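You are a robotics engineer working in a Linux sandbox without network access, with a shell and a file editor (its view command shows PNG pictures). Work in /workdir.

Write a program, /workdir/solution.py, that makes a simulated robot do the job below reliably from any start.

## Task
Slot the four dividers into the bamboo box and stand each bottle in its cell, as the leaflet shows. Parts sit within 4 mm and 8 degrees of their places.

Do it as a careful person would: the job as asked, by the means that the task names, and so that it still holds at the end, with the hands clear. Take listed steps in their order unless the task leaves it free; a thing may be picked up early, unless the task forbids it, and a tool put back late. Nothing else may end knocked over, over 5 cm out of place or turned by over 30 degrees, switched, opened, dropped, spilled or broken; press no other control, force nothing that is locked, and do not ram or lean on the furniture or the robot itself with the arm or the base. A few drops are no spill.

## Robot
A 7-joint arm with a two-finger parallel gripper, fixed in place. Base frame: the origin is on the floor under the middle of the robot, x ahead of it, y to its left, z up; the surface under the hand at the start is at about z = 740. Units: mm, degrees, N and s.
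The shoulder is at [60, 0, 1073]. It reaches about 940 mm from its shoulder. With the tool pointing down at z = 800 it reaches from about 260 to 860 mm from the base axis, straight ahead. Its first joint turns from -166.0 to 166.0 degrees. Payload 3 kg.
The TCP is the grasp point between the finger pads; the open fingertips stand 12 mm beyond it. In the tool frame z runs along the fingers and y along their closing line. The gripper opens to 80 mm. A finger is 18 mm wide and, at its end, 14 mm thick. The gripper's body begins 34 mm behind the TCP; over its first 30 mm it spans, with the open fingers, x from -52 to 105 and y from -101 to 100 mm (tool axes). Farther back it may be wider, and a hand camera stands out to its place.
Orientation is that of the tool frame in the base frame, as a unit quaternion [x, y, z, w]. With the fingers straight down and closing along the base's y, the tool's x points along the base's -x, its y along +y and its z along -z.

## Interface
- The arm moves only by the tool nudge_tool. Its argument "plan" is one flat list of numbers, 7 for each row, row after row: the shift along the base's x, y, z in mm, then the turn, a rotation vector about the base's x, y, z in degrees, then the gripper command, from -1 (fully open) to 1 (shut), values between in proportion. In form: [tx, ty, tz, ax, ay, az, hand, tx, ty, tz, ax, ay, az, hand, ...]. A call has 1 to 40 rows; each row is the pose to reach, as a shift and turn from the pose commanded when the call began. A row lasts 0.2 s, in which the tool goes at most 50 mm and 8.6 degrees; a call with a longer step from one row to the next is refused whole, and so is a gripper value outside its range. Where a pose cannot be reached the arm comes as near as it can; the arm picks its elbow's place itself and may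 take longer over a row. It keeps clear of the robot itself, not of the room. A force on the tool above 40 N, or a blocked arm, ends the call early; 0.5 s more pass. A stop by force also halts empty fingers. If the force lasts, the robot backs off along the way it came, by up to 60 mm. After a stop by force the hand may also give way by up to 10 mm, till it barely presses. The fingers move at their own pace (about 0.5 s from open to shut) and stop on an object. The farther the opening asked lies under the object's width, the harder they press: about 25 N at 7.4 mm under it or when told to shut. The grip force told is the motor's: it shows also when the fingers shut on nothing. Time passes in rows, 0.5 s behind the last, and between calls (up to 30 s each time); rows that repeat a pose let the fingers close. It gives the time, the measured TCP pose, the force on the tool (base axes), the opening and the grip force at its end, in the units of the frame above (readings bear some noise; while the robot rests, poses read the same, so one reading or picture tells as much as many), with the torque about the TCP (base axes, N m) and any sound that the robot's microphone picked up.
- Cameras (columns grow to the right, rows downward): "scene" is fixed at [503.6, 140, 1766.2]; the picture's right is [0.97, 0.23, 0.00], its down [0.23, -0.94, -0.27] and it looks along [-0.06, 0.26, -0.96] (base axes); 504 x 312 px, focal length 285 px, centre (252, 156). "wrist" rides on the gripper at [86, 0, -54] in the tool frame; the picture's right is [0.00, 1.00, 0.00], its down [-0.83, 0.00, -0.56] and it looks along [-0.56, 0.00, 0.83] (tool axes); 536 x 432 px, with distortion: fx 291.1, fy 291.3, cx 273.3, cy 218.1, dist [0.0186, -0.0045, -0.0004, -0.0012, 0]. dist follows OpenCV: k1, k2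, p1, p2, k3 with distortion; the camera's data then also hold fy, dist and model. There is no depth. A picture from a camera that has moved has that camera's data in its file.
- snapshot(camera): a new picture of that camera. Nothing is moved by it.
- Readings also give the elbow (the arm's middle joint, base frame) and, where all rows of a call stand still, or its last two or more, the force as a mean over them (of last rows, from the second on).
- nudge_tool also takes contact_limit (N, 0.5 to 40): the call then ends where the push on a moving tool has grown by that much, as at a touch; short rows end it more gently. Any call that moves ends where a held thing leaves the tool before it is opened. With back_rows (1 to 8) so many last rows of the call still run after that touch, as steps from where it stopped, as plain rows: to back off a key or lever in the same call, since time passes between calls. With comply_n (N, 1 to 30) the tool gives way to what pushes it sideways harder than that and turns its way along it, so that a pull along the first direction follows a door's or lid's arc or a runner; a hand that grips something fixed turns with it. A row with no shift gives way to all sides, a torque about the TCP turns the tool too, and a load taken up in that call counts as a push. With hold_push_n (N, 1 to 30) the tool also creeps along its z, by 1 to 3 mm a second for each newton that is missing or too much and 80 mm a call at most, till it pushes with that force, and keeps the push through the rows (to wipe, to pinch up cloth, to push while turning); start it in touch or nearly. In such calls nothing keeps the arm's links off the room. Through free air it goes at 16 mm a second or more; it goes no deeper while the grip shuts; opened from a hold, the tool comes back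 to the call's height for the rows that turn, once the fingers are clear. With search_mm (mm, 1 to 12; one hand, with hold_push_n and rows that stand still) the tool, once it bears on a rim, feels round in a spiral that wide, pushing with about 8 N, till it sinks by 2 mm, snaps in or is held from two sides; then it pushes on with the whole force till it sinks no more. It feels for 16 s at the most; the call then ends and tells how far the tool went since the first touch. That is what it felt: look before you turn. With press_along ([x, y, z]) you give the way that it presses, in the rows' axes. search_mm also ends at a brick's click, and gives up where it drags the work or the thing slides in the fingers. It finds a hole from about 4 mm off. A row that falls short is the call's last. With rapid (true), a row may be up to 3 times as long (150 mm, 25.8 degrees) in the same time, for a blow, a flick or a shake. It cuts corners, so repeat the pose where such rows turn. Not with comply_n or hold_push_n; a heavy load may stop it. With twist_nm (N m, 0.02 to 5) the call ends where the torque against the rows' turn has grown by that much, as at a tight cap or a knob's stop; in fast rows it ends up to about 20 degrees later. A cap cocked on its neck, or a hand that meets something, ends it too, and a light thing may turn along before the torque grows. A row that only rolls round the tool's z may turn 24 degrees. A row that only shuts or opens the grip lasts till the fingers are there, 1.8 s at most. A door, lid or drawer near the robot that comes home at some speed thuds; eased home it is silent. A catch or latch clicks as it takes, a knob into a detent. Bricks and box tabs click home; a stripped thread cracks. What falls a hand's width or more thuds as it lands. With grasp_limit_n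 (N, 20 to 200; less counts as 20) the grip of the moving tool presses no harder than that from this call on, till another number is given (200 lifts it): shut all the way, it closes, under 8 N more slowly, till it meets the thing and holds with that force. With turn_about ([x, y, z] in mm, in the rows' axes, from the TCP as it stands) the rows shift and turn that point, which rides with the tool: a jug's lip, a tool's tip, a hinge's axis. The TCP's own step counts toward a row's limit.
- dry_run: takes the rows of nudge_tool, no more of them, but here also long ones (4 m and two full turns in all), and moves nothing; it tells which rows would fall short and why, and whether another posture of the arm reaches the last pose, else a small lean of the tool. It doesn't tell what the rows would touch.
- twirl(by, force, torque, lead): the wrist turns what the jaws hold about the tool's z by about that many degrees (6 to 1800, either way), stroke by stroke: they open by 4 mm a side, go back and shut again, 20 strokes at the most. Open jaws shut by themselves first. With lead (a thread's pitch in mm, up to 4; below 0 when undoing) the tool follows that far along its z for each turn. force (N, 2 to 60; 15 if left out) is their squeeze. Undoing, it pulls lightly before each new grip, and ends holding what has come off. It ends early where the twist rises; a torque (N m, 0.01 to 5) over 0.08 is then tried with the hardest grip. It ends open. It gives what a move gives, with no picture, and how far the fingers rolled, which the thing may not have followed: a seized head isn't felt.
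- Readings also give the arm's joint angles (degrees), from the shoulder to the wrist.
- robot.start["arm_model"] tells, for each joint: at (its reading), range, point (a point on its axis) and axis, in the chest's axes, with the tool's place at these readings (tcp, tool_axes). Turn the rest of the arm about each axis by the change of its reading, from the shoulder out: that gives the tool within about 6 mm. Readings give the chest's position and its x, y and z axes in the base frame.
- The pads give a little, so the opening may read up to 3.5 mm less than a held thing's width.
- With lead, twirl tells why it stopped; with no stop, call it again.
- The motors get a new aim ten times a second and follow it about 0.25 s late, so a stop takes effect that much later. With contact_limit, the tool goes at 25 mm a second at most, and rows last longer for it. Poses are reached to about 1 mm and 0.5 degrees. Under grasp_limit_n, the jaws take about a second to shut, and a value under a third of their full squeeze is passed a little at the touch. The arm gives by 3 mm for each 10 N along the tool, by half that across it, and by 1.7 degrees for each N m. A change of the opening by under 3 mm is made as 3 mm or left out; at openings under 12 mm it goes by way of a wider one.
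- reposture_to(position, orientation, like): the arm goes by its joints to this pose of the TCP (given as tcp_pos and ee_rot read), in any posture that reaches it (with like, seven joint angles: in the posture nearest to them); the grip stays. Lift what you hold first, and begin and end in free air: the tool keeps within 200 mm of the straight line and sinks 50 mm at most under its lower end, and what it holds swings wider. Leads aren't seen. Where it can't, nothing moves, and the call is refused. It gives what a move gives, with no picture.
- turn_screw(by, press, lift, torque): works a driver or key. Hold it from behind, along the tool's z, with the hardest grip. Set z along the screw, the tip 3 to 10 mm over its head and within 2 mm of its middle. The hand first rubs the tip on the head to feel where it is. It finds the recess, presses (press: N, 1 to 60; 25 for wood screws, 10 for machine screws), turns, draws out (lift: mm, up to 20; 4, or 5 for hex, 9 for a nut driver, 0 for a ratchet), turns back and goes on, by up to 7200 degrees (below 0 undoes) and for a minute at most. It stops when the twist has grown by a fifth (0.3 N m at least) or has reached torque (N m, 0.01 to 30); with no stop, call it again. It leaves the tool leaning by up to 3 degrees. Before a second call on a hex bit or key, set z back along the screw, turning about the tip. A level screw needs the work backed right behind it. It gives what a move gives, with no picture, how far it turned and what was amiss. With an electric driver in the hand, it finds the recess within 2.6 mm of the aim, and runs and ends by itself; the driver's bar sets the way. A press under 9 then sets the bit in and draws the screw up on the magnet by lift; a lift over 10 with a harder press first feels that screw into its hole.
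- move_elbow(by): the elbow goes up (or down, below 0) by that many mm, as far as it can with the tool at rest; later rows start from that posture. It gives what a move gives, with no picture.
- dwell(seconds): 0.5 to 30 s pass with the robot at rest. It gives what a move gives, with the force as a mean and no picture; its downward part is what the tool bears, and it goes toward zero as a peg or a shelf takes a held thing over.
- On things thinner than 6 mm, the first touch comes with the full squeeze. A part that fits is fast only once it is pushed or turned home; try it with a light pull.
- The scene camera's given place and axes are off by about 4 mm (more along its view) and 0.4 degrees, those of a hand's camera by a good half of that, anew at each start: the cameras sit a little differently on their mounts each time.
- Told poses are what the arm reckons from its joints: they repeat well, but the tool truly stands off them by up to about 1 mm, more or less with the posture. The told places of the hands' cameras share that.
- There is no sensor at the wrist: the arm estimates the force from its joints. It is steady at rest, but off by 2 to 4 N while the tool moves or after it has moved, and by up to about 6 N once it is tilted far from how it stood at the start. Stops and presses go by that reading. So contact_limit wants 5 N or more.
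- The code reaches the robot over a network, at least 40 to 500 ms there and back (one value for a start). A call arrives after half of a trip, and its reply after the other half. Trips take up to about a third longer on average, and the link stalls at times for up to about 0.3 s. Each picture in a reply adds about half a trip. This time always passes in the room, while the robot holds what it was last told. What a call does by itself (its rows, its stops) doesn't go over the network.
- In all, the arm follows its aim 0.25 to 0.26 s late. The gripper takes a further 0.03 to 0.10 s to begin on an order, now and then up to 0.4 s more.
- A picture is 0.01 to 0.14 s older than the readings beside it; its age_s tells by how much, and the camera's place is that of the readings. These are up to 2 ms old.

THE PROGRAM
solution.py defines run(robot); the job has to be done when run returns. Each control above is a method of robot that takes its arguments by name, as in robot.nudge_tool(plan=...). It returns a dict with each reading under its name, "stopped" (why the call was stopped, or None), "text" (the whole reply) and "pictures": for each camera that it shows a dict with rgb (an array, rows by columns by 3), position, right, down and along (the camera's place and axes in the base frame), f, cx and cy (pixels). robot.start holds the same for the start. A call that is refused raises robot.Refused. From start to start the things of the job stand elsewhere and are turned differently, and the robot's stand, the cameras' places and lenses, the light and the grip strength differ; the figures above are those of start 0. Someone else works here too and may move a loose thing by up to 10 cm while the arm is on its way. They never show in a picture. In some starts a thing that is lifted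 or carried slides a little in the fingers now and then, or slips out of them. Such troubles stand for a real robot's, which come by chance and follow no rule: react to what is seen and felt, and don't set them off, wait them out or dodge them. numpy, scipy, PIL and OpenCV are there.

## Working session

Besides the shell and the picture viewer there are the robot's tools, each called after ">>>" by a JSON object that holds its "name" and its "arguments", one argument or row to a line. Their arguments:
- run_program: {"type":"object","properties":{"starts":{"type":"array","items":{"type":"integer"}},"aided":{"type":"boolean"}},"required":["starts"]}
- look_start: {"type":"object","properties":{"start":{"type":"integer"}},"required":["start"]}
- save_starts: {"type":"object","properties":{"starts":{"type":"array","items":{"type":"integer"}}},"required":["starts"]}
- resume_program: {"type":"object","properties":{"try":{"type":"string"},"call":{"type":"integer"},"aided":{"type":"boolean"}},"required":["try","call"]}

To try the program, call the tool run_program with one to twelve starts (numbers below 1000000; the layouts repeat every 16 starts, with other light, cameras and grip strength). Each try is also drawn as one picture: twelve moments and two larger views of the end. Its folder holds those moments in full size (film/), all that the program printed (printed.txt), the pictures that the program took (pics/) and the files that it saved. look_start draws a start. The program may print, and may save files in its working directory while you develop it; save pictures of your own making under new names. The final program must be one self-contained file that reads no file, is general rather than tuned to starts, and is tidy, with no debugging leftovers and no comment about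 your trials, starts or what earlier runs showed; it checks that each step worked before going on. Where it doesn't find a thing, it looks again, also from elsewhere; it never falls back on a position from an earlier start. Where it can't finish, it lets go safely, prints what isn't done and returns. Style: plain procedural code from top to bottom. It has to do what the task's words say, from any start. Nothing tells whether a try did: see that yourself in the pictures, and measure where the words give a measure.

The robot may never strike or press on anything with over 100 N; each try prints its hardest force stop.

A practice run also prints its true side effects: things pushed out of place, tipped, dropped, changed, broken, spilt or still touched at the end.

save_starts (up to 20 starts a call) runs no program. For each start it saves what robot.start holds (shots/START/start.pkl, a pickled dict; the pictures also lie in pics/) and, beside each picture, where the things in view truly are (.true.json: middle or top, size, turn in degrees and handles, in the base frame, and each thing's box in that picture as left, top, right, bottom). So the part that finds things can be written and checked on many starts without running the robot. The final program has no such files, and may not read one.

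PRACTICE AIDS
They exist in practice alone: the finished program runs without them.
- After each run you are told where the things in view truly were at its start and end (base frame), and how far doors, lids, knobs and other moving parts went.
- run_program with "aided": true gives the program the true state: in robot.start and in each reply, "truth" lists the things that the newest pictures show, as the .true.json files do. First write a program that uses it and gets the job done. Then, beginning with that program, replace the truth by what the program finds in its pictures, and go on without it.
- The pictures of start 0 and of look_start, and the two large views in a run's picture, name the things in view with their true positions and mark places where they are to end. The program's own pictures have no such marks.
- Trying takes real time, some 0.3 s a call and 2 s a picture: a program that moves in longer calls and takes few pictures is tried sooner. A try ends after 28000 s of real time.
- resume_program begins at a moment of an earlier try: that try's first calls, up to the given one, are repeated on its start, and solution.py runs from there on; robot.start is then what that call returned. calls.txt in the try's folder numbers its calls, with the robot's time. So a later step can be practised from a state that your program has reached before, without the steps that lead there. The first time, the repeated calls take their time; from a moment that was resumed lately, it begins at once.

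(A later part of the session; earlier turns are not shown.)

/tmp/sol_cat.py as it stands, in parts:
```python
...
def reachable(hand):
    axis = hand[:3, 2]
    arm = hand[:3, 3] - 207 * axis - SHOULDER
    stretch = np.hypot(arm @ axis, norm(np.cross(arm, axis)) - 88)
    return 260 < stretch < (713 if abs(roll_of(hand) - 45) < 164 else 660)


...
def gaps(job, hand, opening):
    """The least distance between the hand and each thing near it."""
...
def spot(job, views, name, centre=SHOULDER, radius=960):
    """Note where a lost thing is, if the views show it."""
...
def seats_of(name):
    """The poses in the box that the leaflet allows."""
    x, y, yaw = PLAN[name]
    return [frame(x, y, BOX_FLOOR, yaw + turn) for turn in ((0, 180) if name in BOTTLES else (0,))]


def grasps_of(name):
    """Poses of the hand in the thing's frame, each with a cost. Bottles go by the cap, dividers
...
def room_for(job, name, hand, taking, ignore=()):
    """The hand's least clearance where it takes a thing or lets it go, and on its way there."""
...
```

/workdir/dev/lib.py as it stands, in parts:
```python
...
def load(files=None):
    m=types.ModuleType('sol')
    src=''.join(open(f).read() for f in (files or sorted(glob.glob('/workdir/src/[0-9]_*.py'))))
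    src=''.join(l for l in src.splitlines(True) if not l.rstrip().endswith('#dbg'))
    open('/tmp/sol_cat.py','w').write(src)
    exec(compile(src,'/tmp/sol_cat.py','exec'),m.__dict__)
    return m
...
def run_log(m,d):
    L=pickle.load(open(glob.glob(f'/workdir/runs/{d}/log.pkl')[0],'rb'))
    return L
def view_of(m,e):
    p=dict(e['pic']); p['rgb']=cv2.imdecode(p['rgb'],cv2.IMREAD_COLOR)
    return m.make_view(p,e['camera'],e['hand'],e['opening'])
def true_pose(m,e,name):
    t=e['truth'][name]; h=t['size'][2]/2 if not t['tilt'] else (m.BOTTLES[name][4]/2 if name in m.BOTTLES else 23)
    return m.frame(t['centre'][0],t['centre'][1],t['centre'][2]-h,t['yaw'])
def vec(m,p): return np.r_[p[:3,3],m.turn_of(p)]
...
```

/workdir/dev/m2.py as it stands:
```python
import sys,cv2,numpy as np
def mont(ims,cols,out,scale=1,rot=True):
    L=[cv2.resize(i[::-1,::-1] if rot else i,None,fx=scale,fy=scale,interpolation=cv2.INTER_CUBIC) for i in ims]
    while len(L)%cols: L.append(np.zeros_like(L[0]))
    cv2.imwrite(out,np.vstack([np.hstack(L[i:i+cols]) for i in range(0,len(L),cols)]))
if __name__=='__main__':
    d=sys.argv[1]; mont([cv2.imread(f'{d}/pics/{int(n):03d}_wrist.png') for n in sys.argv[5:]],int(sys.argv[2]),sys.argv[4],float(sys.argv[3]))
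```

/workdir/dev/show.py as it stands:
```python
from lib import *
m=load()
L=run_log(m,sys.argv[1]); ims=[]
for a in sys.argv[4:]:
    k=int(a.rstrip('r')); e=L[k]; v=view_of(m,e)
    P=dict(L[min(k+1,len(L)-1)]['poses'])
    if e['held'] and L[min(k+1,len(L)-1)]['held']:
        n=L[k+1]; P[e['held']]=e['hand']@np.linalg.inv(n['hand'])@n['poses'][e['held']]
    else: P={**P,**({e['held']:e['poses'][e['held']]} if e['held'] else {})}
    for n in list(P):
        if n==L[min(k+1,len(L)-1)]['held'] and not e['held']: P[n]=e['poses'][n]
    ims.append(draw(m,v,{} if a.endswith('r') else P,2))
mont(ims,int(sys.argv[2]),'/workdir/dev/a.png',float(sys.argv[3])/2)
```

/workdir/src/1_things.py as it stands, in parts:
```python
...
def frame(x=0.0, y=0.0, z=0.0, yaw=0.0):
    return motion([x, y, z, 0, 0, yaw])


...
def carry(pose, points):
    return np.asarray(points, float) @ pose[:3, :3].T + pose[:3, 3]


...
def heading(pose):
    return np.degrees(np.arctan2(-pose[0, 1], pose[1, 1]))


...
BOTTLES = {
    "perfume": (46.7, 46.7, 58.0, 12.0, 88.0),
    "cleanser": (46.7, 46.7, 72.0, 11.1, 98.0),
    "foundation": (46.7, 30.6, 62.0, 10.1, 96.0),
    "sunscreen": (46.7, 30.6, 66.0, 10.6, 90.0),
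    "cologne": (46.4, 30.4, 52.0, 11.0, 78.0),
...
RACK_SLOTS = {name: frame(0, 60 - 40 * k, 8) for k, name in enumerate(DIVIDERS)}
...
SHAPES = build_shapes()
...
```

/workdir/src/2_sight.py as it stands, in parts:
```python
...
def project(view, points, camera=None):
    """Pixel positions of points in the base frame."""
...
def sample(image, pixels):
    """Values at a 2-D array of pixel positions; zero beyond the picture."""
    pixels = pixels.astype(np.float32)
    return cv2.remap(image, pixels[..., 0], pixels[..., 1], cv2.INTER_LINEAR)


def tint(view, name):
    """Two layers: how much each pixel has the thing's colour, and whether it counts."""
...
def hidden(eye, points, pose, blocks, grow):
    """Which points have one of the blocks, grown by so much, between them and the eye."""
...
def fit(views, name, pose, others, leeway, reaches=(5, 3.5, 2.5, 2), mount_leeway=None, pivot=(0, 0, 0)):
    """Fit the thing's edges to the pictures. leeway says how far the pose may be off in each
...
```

>>> {"name": "run_program", "arguments": {
  "starts": [3,6,7,9,10,12,13,14,15],
  "aided": true
}}

```text
start 3: the program ran to its end; ended at 707 s after 359 calls; force stops 0; side effects: none; picture: runs/011_start3/film.png
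truly, at the start (base frame, mm): bamboo box middle [299.0, 470.0, 759.0], turned 108.0 degrees; long divider middle [184.0, 735.0, 771.0], turned -45.0 degrees; short divider middle [156.0, 707.0, 771.0], turned -45.0 degrees; short divider middle [127.0, 679.0, 771.0], turned -45.0 degrees; short divider middle [99.0, 651.0, 771.0], turned -45.0 degrees; perfume bottle middle [601.0, 445.0, 784.0], turned -146.0 degrees; cleanser bottle middle [486.0, 154.0, 789.0], turned -134.0 degrees; foundation bottle middle [676.0, 376.0, 788.0], turned 155.0 degrees; sunscreen bottle middle [398.0, 309.0, 785.0], turned 45.0 degrees; cologne bottle middle [604.0, 283.0, 779.0], turned -125.0 degrees; hair oil bottle middle [465.0, 244.0, 782.0], turned -19.0 degrees; nail polish bottle middle [505.0, 510.0, 780.0], turned 8.0 degrees; nail polish bottle middle [332.0, 254.0, 780.0], turned -137.0 degrees
truly, at the end (base frame, mm): bamboo box middle [299.0, 473.0, 759.0], turned 108.0 degrees; long divider middle [307.0, 476.0, 771.0], turned 108.0 degrees; short divider middle [312.0, 434.0, 771.0], turned -162.0 degrees; short divider middle [294.0, 489.0, 771.0], turned -162.0 degrees; short divider middle [281.0, 528.0, 771.0], turned -162.0 degrees; perfume bottle middle [300.0, 402.0, 792.0], turned -72.0 degrees; cleanser bottle middle [284.0, 455.0, 797.0], turned -73.0 degrees; foundation bottle middle [268.0, 501.0, 796.0], turned -162.0 degrees; sunscreen bottle middle [255.0, 540.0, 793.0], turned 18.0 degrees; cologne bottle middle [347.0, 415.0, 787.0], turned -71.0 degrees; hair oil bottle middle [331.0, 470.0, 790.0], turned -72.0 degrees; nail polish bottle middle [316.0, 518.0, 788.0], turned -72.0 degrees; nail polish bottle middle [302.0, 555.0, 788.0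], turned -73.0 degrees
Not done: nothing
cpu 63, time 707, calls 359, pictures 99

start 6: the program ran to its end; ended at 138 s after 58 calls; force stops 0; side effects: none; picture: runs/011_start6/film.png
truly, at the start (base frame, mm): bamboo box middle [435.0, 541.0, 759.0], turned 65.0 degrees; long divider middle [290.0, 700.0, 771.0], turned -45.0 degrees; short divider middle [261.0, 672.0, 771.0], turned -45.0 degrees; short divider middle [233.0, 644.0, 771.0], turned -45.0 degrees; short divider middle [205.0, 615.0, 771.0], turned -45.0 degrees; perfume bottle middle [620.0, 326.0, 784.0], turned -148.0 degrees; cleanser bottle middle [408.0, 330.0, 789.0], turned -85.0 degrees; foundation bottle middle [536.0, 270.0, 788.0], turned 130.0 degrees; sunscreen bottle middle [768.0, 318.0, 785.0], turned 154.0 degrees; cologne bottle middle [600.0, 247.0, 779.0], turned -148.0 degrees; hair oil bottle middle [779.0, 110.0, 782.0], turned 130.0 degrees; nail polish bottle middle [292.0, 426.0, 780.0], turned -175.0 degrees; nail polish bottle middle [546.0, 427.0, 780.0], turned 93.0 degrees
truly, at the end (base frame, mm): bamboo box middle [436.0, 543.0, 759.0], turned 65.0 degrees; long divider middle [443.0, 540.0, 771.0], turned 65.0 degrees; short divider middle [260.0, 673.0, 771.0], turned -45.0 degrees; short divider middle [233.0, 644.0, 771.0], turned -45.0 degrees; short divider middle [205.0, 615.0, 771.0], turned -45.0 degrees; perfume bottle middle [620.0, 326.0, 784.0], turned -148.0 degrees; cleanser bottle middle [408.0, 330.0, 789.0], turned -85.0 degrees; foundation bottle middle [536.0, 270.0, 788.0], turned 130.0 degrees; sunscreen bottle middle [768.0, 318.0, 785.0], turned 154.0 degrees; cologne bottle middle [600.0,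 247.0, 779.0], turned -148.0 degrees; hair oil bottle middle [779.0, 110.0, 782.0], turned 130.0 degrees; nail polish bottle middle [292.0, 426.0, 780.0], turned -175.0 degrees; nail polish bottle middle [546.0, 427.0, 780.0], turned 93.0 degrees; leaflet middle [707.0, 623.0, 873.0], turned -45.0 degrees
short divider 1: it slipped out of the fingers
Stopped: no grasp serves for the short divider 1
Not done: short divider 1, short divider 2, short divider 3, perfume, cleanser, foundation, sunscreen, cologne, hair oil, red polish, pink polish
cpu 30, time 138, calls 58, pictures 17

start 7: the program ran to its end; ended at 154 s after 57 calls; force stops 0; side effects: none; picture: runs/011_start7/film.png
truly, at the start (base frame, mm): bamboo box middle [272.0, 547.0, 759.0], turned -67.0 degrees; long divider middle [184.0, 806.0, 771.0], turned -45.0 degrees; short divider middle [155.0, 778.0, 771.0], turned -45.0 degrees; short divider middle [127.0, 750.0, 771.0], turned -45.0 degrees; short divider middle [99.0, 721.0, 771.0], turned -45.0 degrees; perfume bottle middle [743.0, 523.0, 784.0], turned -161.0 degrees; cleanser bottle middle [542.0, 497.0, 789.0], turned 34.0 degrees; foundation bottle middle [629.0, 407.0, 788.0], turned 79.0 degrees; sunscreen bottle middle [394.0, 287.0, 785.0], turned -47.0 degrees; cologne bottle middle [491.0, 329.0, 779.0], turned 16.0 degrees; hair oil bottle middle [396.0, 401.0, 782.0], turned -53.0 degrees; nail polish bottle middle [438.0, 576.0, 780.0], turned -78.0 degrees; nail polish bottle middle [493.0, 420.0, 780.0], turned 45.0 degrees
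truly, at the end (base frame, mm): bamboo box middle [273.0, 545.0, 759.0], turned -67.0 degrees; long divider middle [265.0, 542.0, 771.0], turned -67.0 degrees; short divider middle [156.0, 776.0, 771.0], turned -45.0 degrees; short divider middle [127.0, 750.0, 771.0], turned -45.0 degrees; short divider middle [99.0, 721.0, 771.0], turned -45.0 degrees; perfume bottle middle [743.0, 523.0, 784.0], turned -161.0 degrees; cleanser bottle middle [542.0, 497.0, 789.0], turned 34.0 degrees; foundation bottle middle [629.0, 407.0, 788.0], turned 79.0 degrees; sunscreen bottle middle [394.0, 287.0, 785.0], turned -47.0 degrees; cologne bottle middle [491.0, 329.0, 779.0], turned 16.0 degrees; hair oil bottle middle [396.0, 401.0, 782.0], turned -53.0 degrees; nail polish bottle middle [438.0, 576.0, 780.0], turned -78.0 degrees; nail polish bottle middle [493.0, 420.0, 780.0], turned 45.0 degrees
short divider 1: it slipped out of the fingers
Stopped: no grasp serves for the short divider 1
Not done: short divider 1, short divider 2, short divider 3, perfume, cleanser, foundation, sunscreen, cologne, hair oil, red polish, pink polish
cpu 30, time 153, calls 57, pictures 17

start 9: the program ran to its end; ended at 43 s after 12 calls; force stops 0; side effects: none; picture: runs/011_start9/film.png
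truly, at the start (base frame, mm): bamboo box middle [510.0, 561.0, 759.0], turned 49.0 degrees; long divider middle [396.0, 735.0, 771.0], turned -45.0 degrees; short divider middle [368.0, 707.0, 771.0], turned -45.0 degrees; short divider middle [339.0, 679.0, 771.0], turned -45.0 degrees; short divider middle [311.0, 651.0, 771.0], turned -45.0 degrees; perfume bottle middle [792.0, 284.0, 784.0], turned -57.0 degrees; cleanser bottle middle [738.0, 222.0, 789.0], turned 80.0 degrees; foundation bottle middle [629.0, 195.0, 788.0], turned -145.0 degrees; sunscreen bottle middle [518.0, 304.0, 785.0], turned -107.0 degrees; cologne bottle middle [713.0, 338.0, 779.0], turned 168.0 degrees; hair oil bottle middle [624.0, 366.0, 782.0], turned -34.0 degrees; nail polish bottle middle [653.0, 466.0, 780.0], turned -141.0 degrees; nail polish bottle middle [814.0, 118.0, 780.0], turned 124.0 degrees
truly, at the end (base frame, mm): bamboo box middle [510.0, 561.0, 759.0], turned 49.0 degrees; long divider middle [396.0, 735.0, 771.0], turned -45.0 degrees; short divider middle [368.0, 707.0, 771.0], turned -45.0 degrees; short divider middle [339.0, 679.0, 771.0], turned -45.0 degrees; short divider middle [311.0, 651.0, 771.0], turned -45.0 degrees; perfume bottle middle [792.0, 284.0, 784.0], turned -57.0 degrees; cleanser bottle middle [738.0, 222.0, 789.0], turned 80.0 degrees; foundation bottle middle [629.0, 195.0, 788.0], turned -145.0 degrees; sunscreen bottle middle [518.0, 304.0, 785.0], turned -107.0 degrees; cologne bottle middle [713.0, 338.0, 779.0], turned 168.0 degrees; hair oil bottle middle [624.0, 366.0, 782.0], turned -34.0 degrees; nail polish bottle middle [653.0, 466.0, 780.0], turned -141.0 degrees; nail polish bottle middle [814.0, 118.0, 780.0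], turned 124.0 degrees; leaflet middle [699.0, 769.0, 873.0], turned -37.0 degrees
Stopped: no grasp serves for the long divider
Not done: long divider, short divider 1, short divider 2, short divider 3, perfume, cleanser, foundation, sunscreen, cologne, hair oil, red polish, pink polish
cpu 26, time 43, calls 12, pictures 6

start 10: the program ran to its end; ended at 724 s after 379 calls; force stops 0; side effects: none; picture: runs/011_start10/film.png
truly, at the start (base frame, mm): bamboo box middle [286.0, 556.0, 759.0], turned 121.0 degrees; long divider middle [219.0, 771.0, 771.0], turned -45.0 degrees; short divider middle [191.0, 742.0, 771.0], turned -45.0 degrees; short divider middle [163.0, 714.0, 771.0], turned -45.0 degrees; short divider middle [134.0, 686.0, 771.0], turned -45.0 degrees; perfume bottle middle [764.0, 498.0, 784.0], turned 33.0 degrees; cleanser bottle middle [463.0, 401.0, 789.0], turned 19.0 degrees; foundation bottle middle [523.0, 245.0, 788.0], turned 136.0 degrees; sunscreen bottle middle [355.0, 657.0, 785.0], turned 141.0 degrees; cologne bottle middle [576.0, 144.0, 779.0], turned 3.0 degrees; hair oil bottle middle [654.0, 359.0, 782.0], turned -61.0 degrees; nail polish bottle middle [477.0, 593.0, 780.0], turned 101.0 degrees; nail polish bottle middle [629.0, 226.0, 780.0], turned 45.0 degrees
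truly, at the end (base frame, mm): bamboo box middle [285.0, 557.0, 759.0], turned 121.0 degrees; long divider middle [292.0, 561.0, 771.0], turned 121.0 degrees; short divider middle [307.0, 522.0, 771.0], turned -149.0 degrees; short divider middle [276.0, 571.0, 771.0], turned -149.0 degrees; short divider middle [256.0, 606.0, 771.0], turned -149.0 degrees; perfume bottle middle [303.0, 488.0, 792.0], turned 120.0 degrees; cleanser bottle middle [274.0, 536.0, 797.0], turned 121.0 degrees; foundation bottle middle [248.0, 578.0, 796.0], turned -150.0 degrees; sunscreen bottle middle [227.0, 613.0, 793.0], turned -150.0 degrees; cologne bottle middle [344.0, 512.0, 787.0], turned -59.0 degrees; hair oil bottle middle [317.0, 561.0, 790.0], turned -60.0 degrees; nail polish bottle middle [289.0, 603.0, 788.0], turned -59.0 degrees; nail polish bottle middle [269.0, 638.0, 788.0], turned 120.0 degrees
short divider 1: it slipped out of the fingers
Not done: nothing
cpu 63, time 724, calls 379, pictures 101

start 12: the program ran to its end; ended at 1021 s after 435 calls; force stops 0; side effects: none; picture: runs/011_start12/film.png
truly, at the start (base frame, mm): bamboo box middle [418.0, 485.0, 759.0], turned -15.0 degrees; long divider middle [255.0, 665.0, 771.0], turned -45.0 degrees; short divider middle [226.0, 636.0, 771.0], turned -45.0 degrees; short divider middle [198.0, 608.0, 771.0], turned -45.0 degrees; short divider middle [170.0, 580.0, 771.0], turned -45.0 degrees; perfume bottle middle [746.0, 139.0, 784.0], turned 109.0 degrees; cleanser bottle middle [476.0, 275.0, 789.0], turned 153.0 degrees; foundation bottle middle [582.0, 385.0, 788.0], turned 178.0 degrees; sunscreen bottle middle [243.0, 377.0, 785.0], turned 18.0 degrees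; cologne bottle middle [537.0, 303.0, 779.0], turned 130.0 degrees; hair oil bottle middle [597.0, 112.0, 782.0], turned 125.0 degrees; nail polish bottle middle [365.0, 271.0, 780.0], turned 128.0 degrees; nail polish bottle middle [462.0, 134.0, 780.0], turned -147.0 degrees; leaflet middle [623.0, 647.0, 873.0], turned -50.0 degrees
truly, at the end (base frame, mm): bamboo box middle [420.0, 484.0, 759.0], turned -15.0 degrees; long divider middle [418.0, 476.0, 771.0], turned -15.0 degrees; short divider middle [380.0, 495.0, 771.0], turned 75.0 degrees; short divider middle [436.0, 479.0, 771.0], turned 75.0 degrees; short divider middle [475.0, 469.0, 771.0], turned 75.0 degrees; perfume bottle middle [359.0, 522.0, 792.0], turned 165.0 degrees; cleanser bottle middle [415.0, 507.0, 797.0], turned 164.0 degrees; foundation bottle middle [461.0, 495.0, 796.0], turned -105.0 degrees; sunscreen bottle middle [498.0, 484.0, 793.0], turned 75.0 degrees; cologne bottle middle [346.0, 476.0, 787.0], turned 165.0 degrees; hair oil bottle middle [402.0, 461.0, 790.0], turned 164.0 degrees; nail polish bottle middle [449.0, 447.0, 788.0], turned 165.0 degrees; nail polish bottle middle [487.0, 436.0, 788.0], turned -16.0 degrees; leaflet middle [623.0, 647.0, 873.0], turned -50.0 degrees
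short divider 2: it does not go in
Not done: nothing
cpu 83, time 1020, calls 435, pictures 121

start 13: the program ran to its end; ended at 651 s after 309 calls; force stops 0; side effects: none; picture: runs/011_start13/film.png
truly, at the start (base frame, mm): bamboo box middle [56.0, 531.0, 759.0], turned -60.0 degrees; long divider middle [42.0, 806.0, 771.0], turned -45.0 degrees; short divider middle [14.0, 778.0, 771.0], turned -45.0 degrees; short divider middle [-14.0, 750.0, 771.0], turned -45.0 degrees; short divider middle [-42.0, 721.0, 771.0], turned -45.0 degrees; perfume bottle middle [149.0, 627.0, 784.0], turned 63.0 degrees; cleanser bottle middle [592.0, 463.0, 789.0], turned -104.0 degrees; foundation bottle middle [231.0, 589.0, 788.0], turned -136.0 degrees; sunscreen bottle middle [397.0, 218.0, 785.0], turned -10.0 degrees; cologne bottle middle [367.0, 449.0, 779.0], turned -130.0 degrees; hair oil bottle middle [483.0, 349.0, 782.0], turned -108.0 degrees; nail polish bottle middle [310.0, 483.0, 780.0], turned 21.0 degrees; nail polish bottle middle [359.0, 364.0, 780.0], turned 163.0 degrees; leaflet middle [435.0, 805.0, 873.0], turned -52.0 degrees
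truly, at the end (base frame, mm): bamboo box middle [57.0, 528.0, 759.0], turned -60.0 degrees; long divider middle [50.0, 524.0, 771.0], turned -60.0 degrees; short divider middle [37.0, 564.0, 771.0], turned 29.0 degrees; short divider middle [65.0, 514.0, 771.0], turned 30.0 degrees; short divider middle [85.0, 479.0, 771.0], turned 30.0 degrees; perfume bottle middle [40.0, 599.0, 792.0], turned 119.0 degrees; cleanser bottle middle [70.0, 550.0, 797.0], turned -62.0 degrees; foundation bottle middle [93.0, 507.0, 796.0], turned -151.0 degrees; sunscreen bottle middle [112.0, 472.0, 793.0], turned 29.0 degrees; cologne bottle middle [303.0, 344.0, 763.0], turned 93.0 degrees; hair oil bottle middle [483.0, 349.0, 782.0], turned -108.0 degrees; nail polish bottle middle [310.0, 483.0, 780.0], turned 21.0 degrees; nail polish bottle middle [361.0, 362.0, 780.0], turned 159.0 degrees
cologne: it slipped out of the fingers
Stopped: the cologne could not be put in
Not done: cologne, hair oil, red polish, pink polish
cpu 64, time 650, calls 309, pictures 90

start 14: the program ran to its end; ended at 614 s after 356 calls; force stops 0; side effects: none; picture: runs/011_start14/film.png
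truly, at the start (base frame, mm): bamboo box middle [399.0, 582.0, 759.0], turned 145.0 degrees; long divider middle [254.0, 806.0, 771.0], turned -45.0 degrees; short divider middle [226.0, 778.0, 771.0], turned -45.0 degrees; short divider middle [198.0, 750.0, 771.0], turned -45.0 degrees; short divider middle [170.0, 721.0, 771.0], turned -45.0 degrees; perfume bottle middle [466.0, 349.0, 784.0], turned -83.0 degrees; cleanser bottle middle [554.0, 633.0, 789.0], turned -121.0 degrees; foundation bottle middle [640.0, 522.0, 788.0], turned 89.0 degrees; sunscreen bottle middle [297.0, 520.0, 785.0], turned -148.0 degrees; cologne bottle middle [550.0, 302.0, 779.0], turned -57.0 degrees; hair oil bottle middle [803.0, 329.0, 782.0], turned 97.0 degrees; nail polish bottle middle [363.0, 441.0, 780.0], turned -88.0 degrees; nail polish bottle middle [654.0, 356.0, 780.0], turned -180.0 degrees
truly, at the end (base frame, mm): bamboo box middle [397.0, 585.0, 759.0], turned 145.0 degrees; long divider middle [402.0, 592.0, 771.0], turned 145.0 degrees; short divider middle [431.0, 562.0, 771.0], turned -125.0 degrees; short divider middle [383.0, 594.0, 771.0], turned -125.0 degrees; short divider middle [350.0, 618.0, 771.0], turned -125.0 degrees; perfume bottle middle [442.0, 530.0, 792.0], turned -35.0 degrees; cleanser bottle middle [395.0, 563.0, 797.0], turned -36.0 degrees; foundation bottle middle [355.0, 589.0, 796.0], turned 56.0 degrees; sunscreen bottle middle [322.0, 613.0, 793.0], turned 56.0 degrees; cologne bottle middle [471.0, 569.0, 787.0], turned -35.0 degrees; hair oil bottle middle [423.0, 602.0, 790.0], turned 145.0 degrees; nail polish bottle middle [384.0, 629.0, 788.0], turned 145.0 degrees; nail polish bottle middle [350.0, 653.0, 788.0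], turned 145.0 degrees; leaflet middle [681.0, 710.0, 873.0], turned -44.0 degrees
Not done: nothing
cpu 62, time 614, calls 356, pictures 94

start 15: the program ran to its end; ended at 713 s after 338 calls; force stops 0; side effects: none; picture: runs/011_start15/film.png
truly, at the start (base frame, mm): bamboo box middle [460.0, 463.0, 759.0], turned 61.0 degrees; long divider middle [255.0, 735.0, 771.0], turned -45.0 degrees; short divider middle [226.0, 707.0, 771.0], turned -45.0 degrees; short divider middle [198.0, 679.0, 771.0], turned -45.0 degrees; short divider middle [170.0, 651.0, 771.0], turned -45.0 degrees; perfume bottle middle [407.0, 260.0, 784.0], turned 116.0 degrees; cleanser bottle middle [525.0, 269.0, 789.0], turned 166.0 degrees; foundation bottle middle [797.0, 392.0, 788.0], turned 42.0 degrees; sunscreen bottle middle [357.0, 593.0, 785.0], turned 98.0 degrees; cologne bottle middle [560.0, 380.0, 779.0], turned -79.0 degrees; hair oil bottle middle [639.0, 348.0, 782.0], turned -42.0 degrees; nail polish bottle middle [748.0, 256.0, 780.0], turned -40.0 degrees; nail polish bottle middle [240.0, 554.0, 780.0], turned 139.0 degrees; leaflet middle [624.0, 678.0, 873.0], turned -41.0 degrees
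truly, at the end (base frame, mm): bamboo box middle [461.0, 465.0, 759.0], turned 61.0 degrees; long divider middle [468.0, 462.0, 771.0], turned 61.0 degrees; short divider middle [469.0, 479.0, 771.0], turned 151.0 degrees; short divider middle [490.0, 515.0, 771.0], turned 151.0 degrees; cleanser bottle middle [437.0, 465.0, 797.0], turned -119.0 degrees; foundation bottle middle [460.0, 507.0, 796.0], turned 152.0 degrees; sunscreen bottle middle [480.0, 543.0, 793.0], turned 150.0 degrees; hair oil bottle middle [481.0, 440.0, 790.0], turned -120.0 degrees; nail polish bottle middle [503.0, 484.0, 788.0], turned 61.0 degrees; nail polish bottle middle [240.0, 554.0, 780.0], turned 139.0 degrees; leaflet middle [624.0, 678.0, 873.0], turned -41.0 degrees
Stopped: the pink polish could not be put in
Not done: pink polish
cpu 73, time 712, calls 338, pictures 97
```

```bash
cd /workdir/runs && for s in 6 7 10 13; do echo "--- $s"; grep -B5 -A7 "TROUBLE" 011_start$s/dbg.txt | grep -v " move .* w 80\| move .* w 0.0 $" | sed 's/ err .* w / w /' | cut -c1-170; done; echo "--- 15"; grep -v " move " 011_start15/dbg.txt | tail -14 | cut -c1-160
```

```text
--- 6
126 c49 p14 move [ -0.   -0.  -28.   -0.1   0.    0. ] w 27.4 
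127 c50 p14 move [0. 0. 0. 0. 0. 0.] w 5.0 
127 c50 p14 shut 5.0 31.6 [-1.0, -1.4, 2.7]
127 c51 p14 TEXT [244.6, 688.7, 819.1] [-0.3, -0.1, 1.0] stopped in row 5: the held thing left the tool; th []
128 c51 p14 move [ 0.  0. 35. -0.  0.  0.] w 0.0 stopped in row 5: the held thing left the tool; the commande
128 c51 p14 TROUBLE short divider 1 it slipped out of the fingers
138 c58 p16 spot short divider 1 0.94 TRUE d=[ 0.4 -1.3  1.3] yaw=-0.2 tilt=1/1.7
--- 7
136 c48 p14 move [ -0.   -0.  -27.8   0.   -0.    0. ] w 27.2 
137 c49 p14 move [0. 0. 0. 0. 0. 0.] w 5.0 
137 c49 p14 shut 5.0 25.9 [0.1, 0.1, 1.3]
137 c50 p14 TEXT [161.7, 772.0, 821.1] [-0.7, -0.2, -0.9] stopped in row 6: the held thing left the tool; th []
139 c50 p14 move [ 0.  0. 35.  0.  0.  0.] w 0.0 stopped in row 6: the held thing left the tool; the commande
139 c50 p14 TROUBLE short divider 1 it slipped out of the fingers
153 c57 p16 spot short divider 1 0.96 TRUE d=[0.3 0.7 0.4] yaw=-0.2 tilt=0/0.6
--- 10
163 c67 p17 move [ -0.1  -0.  -28.1  -0.    0.    0. ] w 27.2 
164 c68 p17 move [0. 0. 0. 0. 0. 0.] w 4.8 
164 c68 p17 shut 4.8 22.2 [-1.2, -1.0, 1.6]
164 c69 p17 TEXT [172.5, 760.8, 821.1] [0.5, -1.2, 1.3] stopped in row 6: the held thing left the tool; th []
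166 c69 p17 move [ 0.  0. 35. -0.  0. -0.] w 0.0 stopped in row 6: the held thing left the tool; the commande
166 c69 p17 TROUBLE short divider 1 it slipped out of the fingers
176 c76 p19 spot short divider 1 0.94 TRUE d=[-0.1  0.6  0.5] yaw=-0.3 tilt=0/0.9
176 c76 p19 grasp short divider 1 [  9.  -0. -39.   0.   0.   0.] 180 roll 55
--- 13
484 c235 p63 move [0. 0. 0. 0. 0. 0.] w 21.8 
484 c235 p63 shut 21.8 44.3 [-1.9, 2.3, 2.0]
486 c236 p63 move [ 0.  0. 35. -0.  0. -0.] w 21.8 
486 c237 p63 TEXT [366.7, 448.4, 950.0] [-1.3, 1.6, 0.8] stopped in row 4: the held thing left the tool; th ['heard: thud']
487 c237 p63 move [  0.    0.  106.1  -0.    0.    0. ] w 0.0 stopped in row 4: the held thing left the tool; the commande
487 c237 p63 TROUBLE cologne it slipped out of the fingers
494 c241 p65 spot cologne 0.14 TRUE d=[12.9 -6.1 16. ] yaw=-1.9 tilt=90/0.0
503 c247 p68 spot cologne 0.38 TRUE d=[13.5  0.5 16. ] yaw=-0.9 tilt=90/0.0
--- 15
668 c324 p89 grasp pink polish [ -0.   0. -71.   0.   0.   0.] -120 roll 37
674 c326 p90 measure pink polish 0.69 TRUE d=[-0.1  0.3  0. ] yaw=1.5 tilt=0/0.0
674 c326 p90 grasp pink polish [ -0.   0. -71.   0.   0.   0.] -120 roll 128
680 c328 p91 measure pink polish 0.53 TRUE d=[-0.2  0.2  0. ] yaw=-88.8 tilt=0/0.0
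680 c328 p91 grasp pink polish [ -0.   0. -71.   0.   0.   0.] 60 roll 38
687 c330 p92 measure pink polish 0.69 TRUE d=[-0.2  0.4  0. ] yaw=2.6 tilt=0/0.0
687 c330 p92 grasp pink polish [ -0.   0. -71.   0.   0.   0.] -120 roll 130
693 c332 p93 measure pink polish 0.51 TRUE d=[-0.2  0.2  0. ] yaw=-89.2 tilt=0/0.0
693 c332 p93 grasp pink polish [ -0.   0. -71.   0.   0.   0.] 60 roll 38
700 c334 p94 measure pink polish 0.7 TRUE d=[-0.1  0.4  0. ] yaw=1.9 tilt=0/0.0
700 c334 p94 grasp pink polish [ -0.   0. -71.   0.   0.   0.] -120 roll 129
706 c336 p95 measure pink polish 0.49 TRUE d=[-0.2  0.3  0. ] yaw=-89.7 tilt=0/0.0
706 c336 p95 grasp pink polish [ -0.   0. -71.   0.   0.   0.] 60 roll 37
712 c338 p96 measure pink polish 0.7 TRUE d=[-0.   0.5  0. ] yaw=1.5 tilt=0/0.0
```

```bash
cd /workdir/runs && echo "--- 12"; sed -n '/===== short divider 2/,/TROUBLE/p' 011_start12/dbg.txt | grep -v " move \|measure box" | cut -c1-170 | head -40
```

```text
--- 12
180 c66 p19 ===== short divider 2
180 c66 p19 grasp short divider 2 [-25.   0. -39.   0.   0.   0.] 180 roll 56
185 c68 p20 measure short divider 2 0.91 TRUE d=[-0.4 -0.2 -0. ] yaw=-0.1 tilt=0/0.0
192 c70 p21 measure short divider 2 0.94 TRUE d=[-0.4 -0.5 -0. ] yaw=0.0 tilt=0/0.0
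198 c73 p21 shut 5.0 20.4 [1.0, 0.4, 0.2]
208 c77 p22 held short divider 2 0.78 change [ 0.11 -0.23  0.47  0.01  0.11 -0.09] TRUE d=[-0.   0.4  1.1] yaw=0.1 tilt=1/0.5
215 c79 p23 held short divider 2 0.79 change [ 0.02 -0.01  0.24  0.06  0.04  0.01] TRUE d=[ 0.1 -0.3  1. ] yaw=0.4 tilt=0/0.3
220 c82 p23 TEXT [429.9, 456.9, 814.5] [2.9, -1.7, -0.3] stopped in row 15: the force on the tool changed b []
228 c85 p24 held short divider 2 0.75 change [-0.02  0.02 -0.23 -0.08  0.01 -0.01] TRUE d=[-0.  -0.5  1.3] yaw=0.4 tilt=0/0.2
235 c87 p25 held short divider 2 0.84 change [ 0.04 -0.19  0.35  0.15 -0.02  0.15] TRUE d=[ 0.1 -0.3  1.4] yaw=0.1 tilt=0/0.2
247 c92 p25 TEXT [428.8, 455.9, 787.4] [0.7, 1.1, 0.6] stopped in row 6: the force on the tool changed by []
249 c93 p26 held short divider 2 0.93 change [ 0.09  0.01 -0.11 -0.01 -0.28 -0.1 ] TRUE d=[0.4 0.2 1.3] yaw=-0.0 tilt=0/0.6
267 c100 p28 spot box 0.64 TRUE d=[-0.7  0.7  0. ] yaw=0.2 tilt=0/0.0
280 c103 p29 held short divider 2 0.74 change [-0.15  0.15 -0.17 -0.1   0.29 -0.01] TRUE d=[ 0.6 -0.   1. ] yaw=0.0 tilt=0/0.3
287 c105 p30 held short divider 2 0.79 change [ 0.02 -0.05  0.2   0.09  0.04  0.02] TRUE d=[ 0.4 -0.1  1.7] yaw=0.0 tilt=0/0.4
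292 c108 p30 TEXT [429.2, 455.0, 813.6] [1.7, 1.0, 0.1] stopped in row 18: the force on the tool changed b []
300 c111 p31 held short divider 2 0.78 change [-0.02  0.07 -0.21 -0.08 -0.03 -0.03] TRUE d=[-0.  -0.1  1.5] yaw=-0.5 tilt=0/0.2
307 c113 p32 held short divider 2 0.81 change [ 0.03 -0.07  0.25  0.1   0.    0.04] TRUE d=[-0.1 -0.4  1.2] yaw=0.1 tilt=0/0.3
312 c116 p32 TEXT [430.0, 457.8, 817.5] [1.9, 0.4, 1.0] stopped in row 10: the force on the tool changed b []
319 c119 p33 held short divider 2 0.78 change [-0.06  0.07 -0.26 -0.04  0.03 -0.06] TRUE d=[-0.1 -0.5  1.4] yaw=0.0 tilt=0/0.3
326 c121 p34 held short divider 2 0.83 change [ 0.04 -0.08  0.24  0.01 -0.01  0.07] TRUE d=[0.8 0.1 0.9] yaw=0.1 tilt=0/0.3
338 c126 p34 TEXT [428.7, 456.3, 787.5] [2.1, -0.3, 0.6] stopped in row 5: the force on the tool changed by []
340 c127 p35 held short divider 2 0.93 change [ 0.18 -0.12  0.08  0.14 -0.48  0.04] TRUE d=[0.5 0.4 1.6] yaw=0.1 tilt=0/0.8
340 c127 p35 TROUBLE short divider 2 it does not go in
```

```bash
cd /workdir/runs && sed -n '/===== short divider 2/,/TROUBLE/p' 011_start12/dbg.txt | grep "measure box" | cut -c1-120 | head -12; cd ../dev; cat > t18.py <<'E'
from lib import *
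m=load()
def J(e): return m.SimpleNamespace(poses=dict(e['poses']),placed=list(e['placed']),held=e['held'],lost={},failed_grasps=[])
for r,name in (('011_start6','short divider 1'),('011_start7','short divider 1'),('011_start9','long divider')):
    L=run_log(m,r); e=L[-1]; job=J(e)
    if r.endswith('9'):
        job.poses.update({n:job.poses['rack']@s for n,s in m.RACK_SLOTS.items()})
    else: m.spot(job,[view_of(m,x) for x in L[-2:]],name)
    goal=job.poses['box']@m.seats_of(name)[0]; print(r,vec(m,np.linalg.inv(job.poses['rack']@m.RACK_SLOTS[name])@job.poses[name]))
    for g,c in m.grasps_of(name):
        a,b=job.poses[name]@g,goal@g
        if all(m.reachable(x) for x in (a,b)):
            print('  ',g[0,3].round(),round(m.heading(g)),round(np.degrees(np.arcsin(g[0,2]))),[int(m.reachable(f(x))) for x in (a,b) for f in (m.cruising,m.viewpoint)],{k:round(v,1) for k,v in m.gaps(job,a,27).items() if v<5 and k!=name},{k:round(v,1) for k,v in m.gaps(job,b,14).items() if v<5},round(m.room_for(job,name,a,True),1),round(m.room_for(job,name,b,False),1))
E
python3 t18.py | cut -c1-170 | awk 'NR<60'; python3 crop.py 4 280 011_start15:90:pink 011_start15:91:pink 011_start12:26:box 011_start13:64:box
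```

```text
208 c77 p22 measure box 0.9 TRUE d=[-0.4  1.   0.1] yaw=0.2 tilt=0/0.0
215 c79 p23 measure box 0.82 TRUE d=[0.3 0.8 0.1] yaw=0.3 tilt=0/0.0
228 c85 p24 measure box 0.91 TRUE d=[-0.2  0.9  0.1] yaw=0.2 tilt=0/0.0
235 c87 p25 measure box 0.82 TRUE d=[0.3 0.8 0.1] yaw=0.3 tilt=0/0.0
249 c93 p26 measure box 0.37 TRUE d=[1.1 0.9 0.1] yaw=0.3 tilt=0/0.0
280 c103 p29 measure box 0.88 TRUE d=[-0.1  1.   0. ] yaw=0.2 tilt=0/0.0
287 c105 p30 measure box 0.81 TRUE d=[0.3 1.1 0. ] yaw=0.2 tilt=0/0.0
300 c111 p31 measure box 0.92 TRUE d=[-0.2  0.4  0. ] yaw=0.1 tilt=0/0.0
307 c113 p32 measure box 0.81 TRUE d=[0.4 0.3 0.1] yaw=0.1 tilt=0/0.0
319 c119 p33 measure box 0.9 TRUE d=[-0.2  0.3  0.1] yaw=0.1 tilt=0/0.0
326 c121 p34 measure box 0.79 TRUE d=[0.3 0.6 0.1] yaw=0.1 tilt=0/0.0
340 c127 p35 measure box 0.44 TRUE d=[1.6 0.2 0.1] yaw=-0.3 tilt=0/0.0
011_start6 [-1.66 -0.22  1.34  1.73  0.02 -0.09]
   -25.0 180 0 [1, 1, 1, 1] {'short divider 2': np.float64(2.7)} {'long divider': np.float64(4.6)} 2.7 4.6
   -25.0 180 -8 [1, 1, 1, 1] {'short divider 2': np.float64(2.4)} {'long divider': np.float64(3.5)} 2.4 3.5
   -25.0 180 8 [1, 1, 1, 1] {'short divider 2': np.float64(2.5)} {'long divider': np.float64(3.9)} 2.5 3.9
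   -25.0 180 -15 [1, 1, 1, 1] {'short divider 2': np.float64(2.5)} {'long divider': np.float64(2.8)} 2.5 2.8
   -25.0 180 15 [1, 1, 1, 1] {'short divider 2': np.float64(2.5)} {'long divider': np.float64(2.7)} 2.5 2.7
   -25.0 180 -22 [1, 1, 1, 1] {'short divider 2': np.float64(2.5)} {'long divider': np.float64(0.9)} 2.5 0.9
   -25.0 180 22 [1, 1, 1, 1] {'short divider 2': np.float64(2.5)} {'long divider': np.float64(1.7)} 2.5 1.7
   -25.0 180 -30 [1, 1, 1, 1] {'short divider 2': np.float64(2.5)} {'long divider': np.float64(-0.3)} 2.5 -0.3
   -25.0 180 30 [1, 0, 1, 1] {'short divider 2': np.float64(2.5)} {'long divider': np.float64(0.7)} 2.5 0.7
   9.0 180 0 [1, 1, 1, 1] {'short divider 2': np.float64(2.7)} {'long divider': np.float64(4.6)} 2.7 4.6
   9.0 180 -8 [1, 1, 1, 1] {'short divider 2': np.float64(2.4)} {'long divider': np.float64(3.9)} 2.4 3.9
   9.0 180 8 [1, 1, 1, 1] {'short divider 2': np.float64(2.4)} {'long divider': np.float64(3.5)} 2.4 3.5
   9.0 180 -15 [1, 1, 1, 1] {'short divider 2': np.float64(2.4)} {'long divider': np.float64(2.7)} 2.4 2.7
   9.0 180 15 [1, 1, 1, 1] {'short divider 2': np.float64(2.4)} {'long divider': np.float64(2.8)} 2.4 2.8
   9.0 180 -22 [1, 1, 1, 1] {'short divider 2': np.float64(2.4)} {'long divider': np.float64(1.7)} 2.4 1.7
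   9.0 180 22 [1, 1, 1, 1] {'short divider 2': np.float64(2.4)} {'long divider': np.float64(0.9)} 2.4 0.9
   9.0 180 -30 [1, 1, 1, 1] {'short divider 2': np.float64(2.4)} {'long divider': np.float64(0.7)} 2.4 0.7
   9.0 180 30 [1, 0, 1, 1] {'short divider 2': np.float64(2.4)} {'long divider': np.float64(-0.3)} 2.4 -0.3
   25.0 180 0 [1, 1, 1, 1] {'short divider 2': np.float64(2.7)} {} 2.7 12.5
   25.0 180 -8 [1, 1, 1, 1] {'short divider 2': np.float64(2.4)} {} 2.4 13.6
   25.0 180 8 [1, 1, 1, 1] {'short divider 2': np.float64(2.4)} {} 2.4 10.9
   25.0 180 -15 [1, 1, 1, 1] {'short divider 2': np.float64(2.4)} {} 2.4 14.1
   25.0 180 15 [1, 1, 1, 1] {'short divider 2': np.float64(2.4)} {} 2.4 9.7
   25.0 180 -22 [1, 1, 1, 1] {'short divider 2': np.float64(2.4)} {} 2.4 14.4
   25.0 180 22 [1, 1, 1, 1] {'short divider 2': np.float64(2.4)} {} 2.4 8.7
   25.0 180 -30 [1, 1, 1, 1] {'short divider 2': np.float64(2.4)} {} 2.4 14.1
   25.0 180 30 [1, 1, 1, 1] {'short divider 2': np.float64(2.4)} {} 2.4 8.3
   9.0 0 0 [1, 1, 1, 1] {'short divider 2': np.float64(2.7)} {'long divider': np.float64(4.6)} 2.7 4.6
   9.0 0 8 [1, 1, 1, 1] {'short divider 2': np.float64(2.4)} {'long divider': np.float64(3.5)} 2.4 3.5
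   9.0 0 -8 [1, 1, 1, 1] {'short divider 2': np.float64(2.4)} {'long divider': np.float64(3.9)} 2.4 3.9
   9.0 0 15 [1, 1, 1, 1] {'short divider 2': np.float64(2.4)} {'long divider': np.float64(2.8)} 2.4 2.8
   9.0 0 -15 [1, 1, 1, 1] {'short divider 2': np.float64(2.4)} {'long divider': np.float64(2.7)} 2.4 2.7
   9.0 0 22 [1, 0, 1, 1] {'short divider 2': np.float64(2.4)} {'long divider': np.float64(0.9)} 2.4 0.9
   9.0 0 -22 [1, 1, 1, 1] {'short divider 2': np.float64(2.4)} {'long divider': np.float64(1.7)} 2.4 1.7
   9.0 0 30 [1, 0, 1, 1] {'short divider 2': np.float64(2.4)} {'long divider': np.float64(-0.3)} 2.4 -0.3
   9.0 0 -30 [1, 1, 1, 1] {'short divider 2': np.float64(2.4)} {'long divider': np.float64(0.7)} 2.4 0.7
011_start7 [ 2.14 -1.16  0.44  0.42 -0.39 -0.08]
   -25.0 180 -8 [1, 1, 1, 1] {'short divider 2': np.float64(2.5)} {'long divider': np.float64(3.5)} 2.5 3.5
   -25.0 180 -15 [1, 1, 1, 1] {'short divider 2': np.float64(2.5)} {'long divider': np.float64(2.8)} 2.5 2.8
   -25.0 180 -22 [1, 1, 1, 1] {'short divider 2': np.float64(2.5)} {'long divider': np.float64(0.9)} 2.5 0.9
   -25.0 180 -30 [1, 1, 1, 1] {'short divider 2': np.float64(2.5)} {'long divider': np.float64(-0.3)} 2.5 -0.3
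   9.0 180 0 [1, 1, 1, 1] {'short divider 2': np.float64(2.8)} {'long divider': np.float64(4.6)} 2.8 4.6
   9.0 180 -8 [1, 1, 1, 1] {'short divider 2': np.float64(2.5)} {'long divider': np.float64(3.9)} 2.5 3.9
   9.0 180 8 [1, 0, 1, 1] {'short divider 2': np.float64(2.5)} {'long divider': np.float64(3.5)} 2.5 3.5
   9.0 180 -15 [1, 1, 1, 1] {'short divider 2': np.float64(2.5)} {'long divider': np.float64(2.7)} 2.5 2.7
   9.0 180 -22 [1, 1, 1, 1] {'short divider 2': np.float64(2.5)} {'long divider': np.float64(1.7)} 2.5 1.7
   9.0 180 -30 [1, 1, 1, 1] {'short divider 2': np.float64(2.5)} {'long divider': np.float64(0.7)} 2.5 0.7
   25.0 180 0 [1, 1, 1, 1] {'short divider 2': np.float64(2.8)} {} 2.8 12.5
   25.0 180 -8 [1, 1, 1, 1] {'short divider 2': np.float64(2.5)} {} 2.5 13.6
   25.0 180 8 [1, 0, 1, 1] {'short divider 2': np.float64(2.5)} {} 2.5 10.9
   25.0 180 -15 [1, 1, 1, 1] {'short divider 2': np.float64(2.5)} {} 2.5 14.1
   25.0 180 -22 [1, 1, 1, 1] {'short divider 2': np.float64(2.5)} {} 2.5 14.4
   25.0 180 -30 [1, 1, 1, 1] {'short divider 2': np.float64(2.5)} {} 2.5 14.1
   9.0 0 -22 [1, 1, 1, 1] {'short divider 2': np.float64(2.5)} {'long divider': np.float64(1.7)} 2.5 1.7
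   9.0 0 -30 [1, 1, 1, 1] {'short divider 2': np.float64(2.5)} {'long divider': np.float64(0.7)} 2.5 0.7
011_start9 [-0. -0.  0. -0.  0.  0.]
   36.0 180 -8 [1, 1, 1, 0] {'short divider 1': np.float64(4.0)} {} 4.0 17.5
```

View /workdir/dev/a.png

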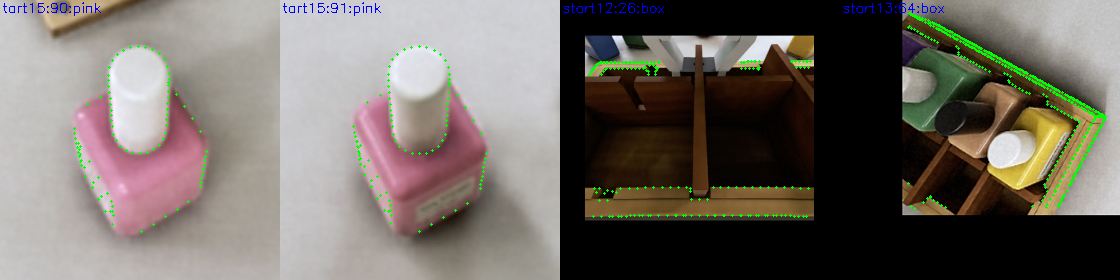

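```bash
cd /workdir/dev && cat > t19.py <<'E'
from lib import *
m=load()
rows=[]
for r in ['011_start15','011_start14','011_start12','011_start10','011_start3','010_start1','010_start2','010_start11','009_start0','009_start8']:
    for k,e in enumerate(run_log(m,r)):
        if k<6 or e['held']: continue
        v=None
        for n in ('perfume','cleanser','red polish','pink polish'):
            if n not in e['truth'] or n in e['placed'] or n not in e['poses']: continue
            p=true_pose(m,e,n)
            cc=m.carry(np.linalg.inv(e['camera']),m.carry(p,(0,0,40)))
            if abs(p[2,3]-740)>1 or cc[2]<0 or abs(cc[0]/cc[2])>0.7 or abs(cc[1]/cc[2])>0.55 or np.linalg.norm(cc)>400: continue
            v=v or view_of(m,e); oth={a:b for a,b in e['poses'].items() if a!=n}
            p=m.fit([v],n,p,oth,m.STANDING)[0]
            w,b=m.BOTTLES[n][1:3]
            patch=[(x,w/2,0.533*b+z) for z in (-13,13,-5,0,5) for x in (-6,0,6)]
            for q in range(4):
                f=p@m.frame(yaw=90*q); eye=v['camera'][:3,3]; pts=m.carry(f,patch); px=m.project(v,pts)[None]
                fa=(eye-pts[10])@f[:3,1]/np.linalg.norm(eye-pts[10])
                if fa<0.15 or any(m.hidden(eye,pts,at,m.SHAPES[o],1).any() for o,at in oth.items()) or m.sample(m.tint(v,n),px)[0,:,1].min()<0.9: continue
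                rgb=m.sample(v['rgb'],px)[0]; s=m.sample(v['hsv'],px)[0,:,1]; lo=rgb.min(1)
                rows.append((n,q%2==0,fa,s[6:].mean()/(s[:6].mean()+.01),lo[6:].mean()/lo[:6].mean(),r,k))
for n in ('perfume','cleanser','red polish','pink polish'):
    for lab in (True,False):
        for f0,f1 in ((0.15,0.3),(0.3,1)):
            a=np.array([x[3:5] for x in rows if x[0]==n and x[1]==lab and f0<=x[2]<f1])
            if len(a): print(n,lab,f0,len(a),'sat',np.percentile(a[:,0],[0,10,50,90,100]),'min-ch',np.percentile(a[:,1],[0,10,50,90,100]))
print([x for x in rows if x[5]=='011_start15' and x[6]==91])
E
python3 t19.py; python3 show.py 011_start13 2 1.0 64r 65r
```

```text
perfume True 0.15 9 sat [0.1  0.12 0.2  0.51 1.36] min-ch [1.2  1.24 1.64 1.98 2.31]
perfume True 0.3 8 sat [0.05 0.06 0.08 0.31 0.62] min-ch [1.74 2.13 2.71 2.84 2.92]
perfume False 0.15 11 sat [0.9  0.91 0.96 0.98 0.98] min-ch [0.98 0.99 1.02 1.03 1.03]
perfume False 0.3 12 sat [0.95 0.96 0.98 0.99 0.99] min-ch [0.97 0.97 1.   1.03 1.03]
cleanser True 0.15 11 sat [0.06 0.12 0.18 0.53 0.69] min-ch [1.14 1.14 1.38 1.58 1.59]
cleanser True 0.3 10 sat [0.04 0.05 0.16 0.46 0.47] min-ch [1.66 1.71 1.92 2.27 2.29]
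cleanser False 0.15 16 sat [0.93 0.93 0.96 0.97 0.97] min-ch [1.01 1.01 1.02 1.03 1.03]
cleanser False 0.3 10 sat [0.92 0.95 0.97 0.98 0.98] min-ch [1.   1.01 1.02 1.04 1.06]
red polish True 0.15 22 sat [0.08 0.08 0.17 0.54 0.64] min-ch [1.36 1.5  2.35 3.   3.38]
red polish True 0.3 36 sat [0.03 0.03 0.14 0.34 0.35] min-ch [2.95 3.32 4.07 5.82 8.74]
red polish False 0.15 6 sat [0.95 0.95 0.97 0.98 0.98] min-ch [1.   1.   1.04 1.05 1.05]
red polish False 0.3 35 sat [0.95 0.96 0.97 0.98 0.99] min-ch [1.   1.03 1.07 1.1  1.13]
pink polish True 0.15 25 sat [0.15 0.22 0.45 0.67 0.75] min-ch [1.05 1.11 1.21 1.35 1.46]
pink polish True 0.3 22 sat [0.04 0.07 0.2  0.35 0.49] min-ch [1.4  1.45 1.61 1.84 2.07]
pink polish False 0.15 19 sat [0.88 0.89 0.94 0.97 0.99] min-ch [1.   1.01 1.02 1.03 1.03]
pink polish False 0.3 37 sat [0.94 0.95 0.97 0.98 0.99] min-ch [0.97 1.   1.02 1.04 1.06]
[('pink polish', True, np.float64(0.24076785542787568), np.float32(0.67278796), np.float32(1.2188241), '011_start15', 91)]
```

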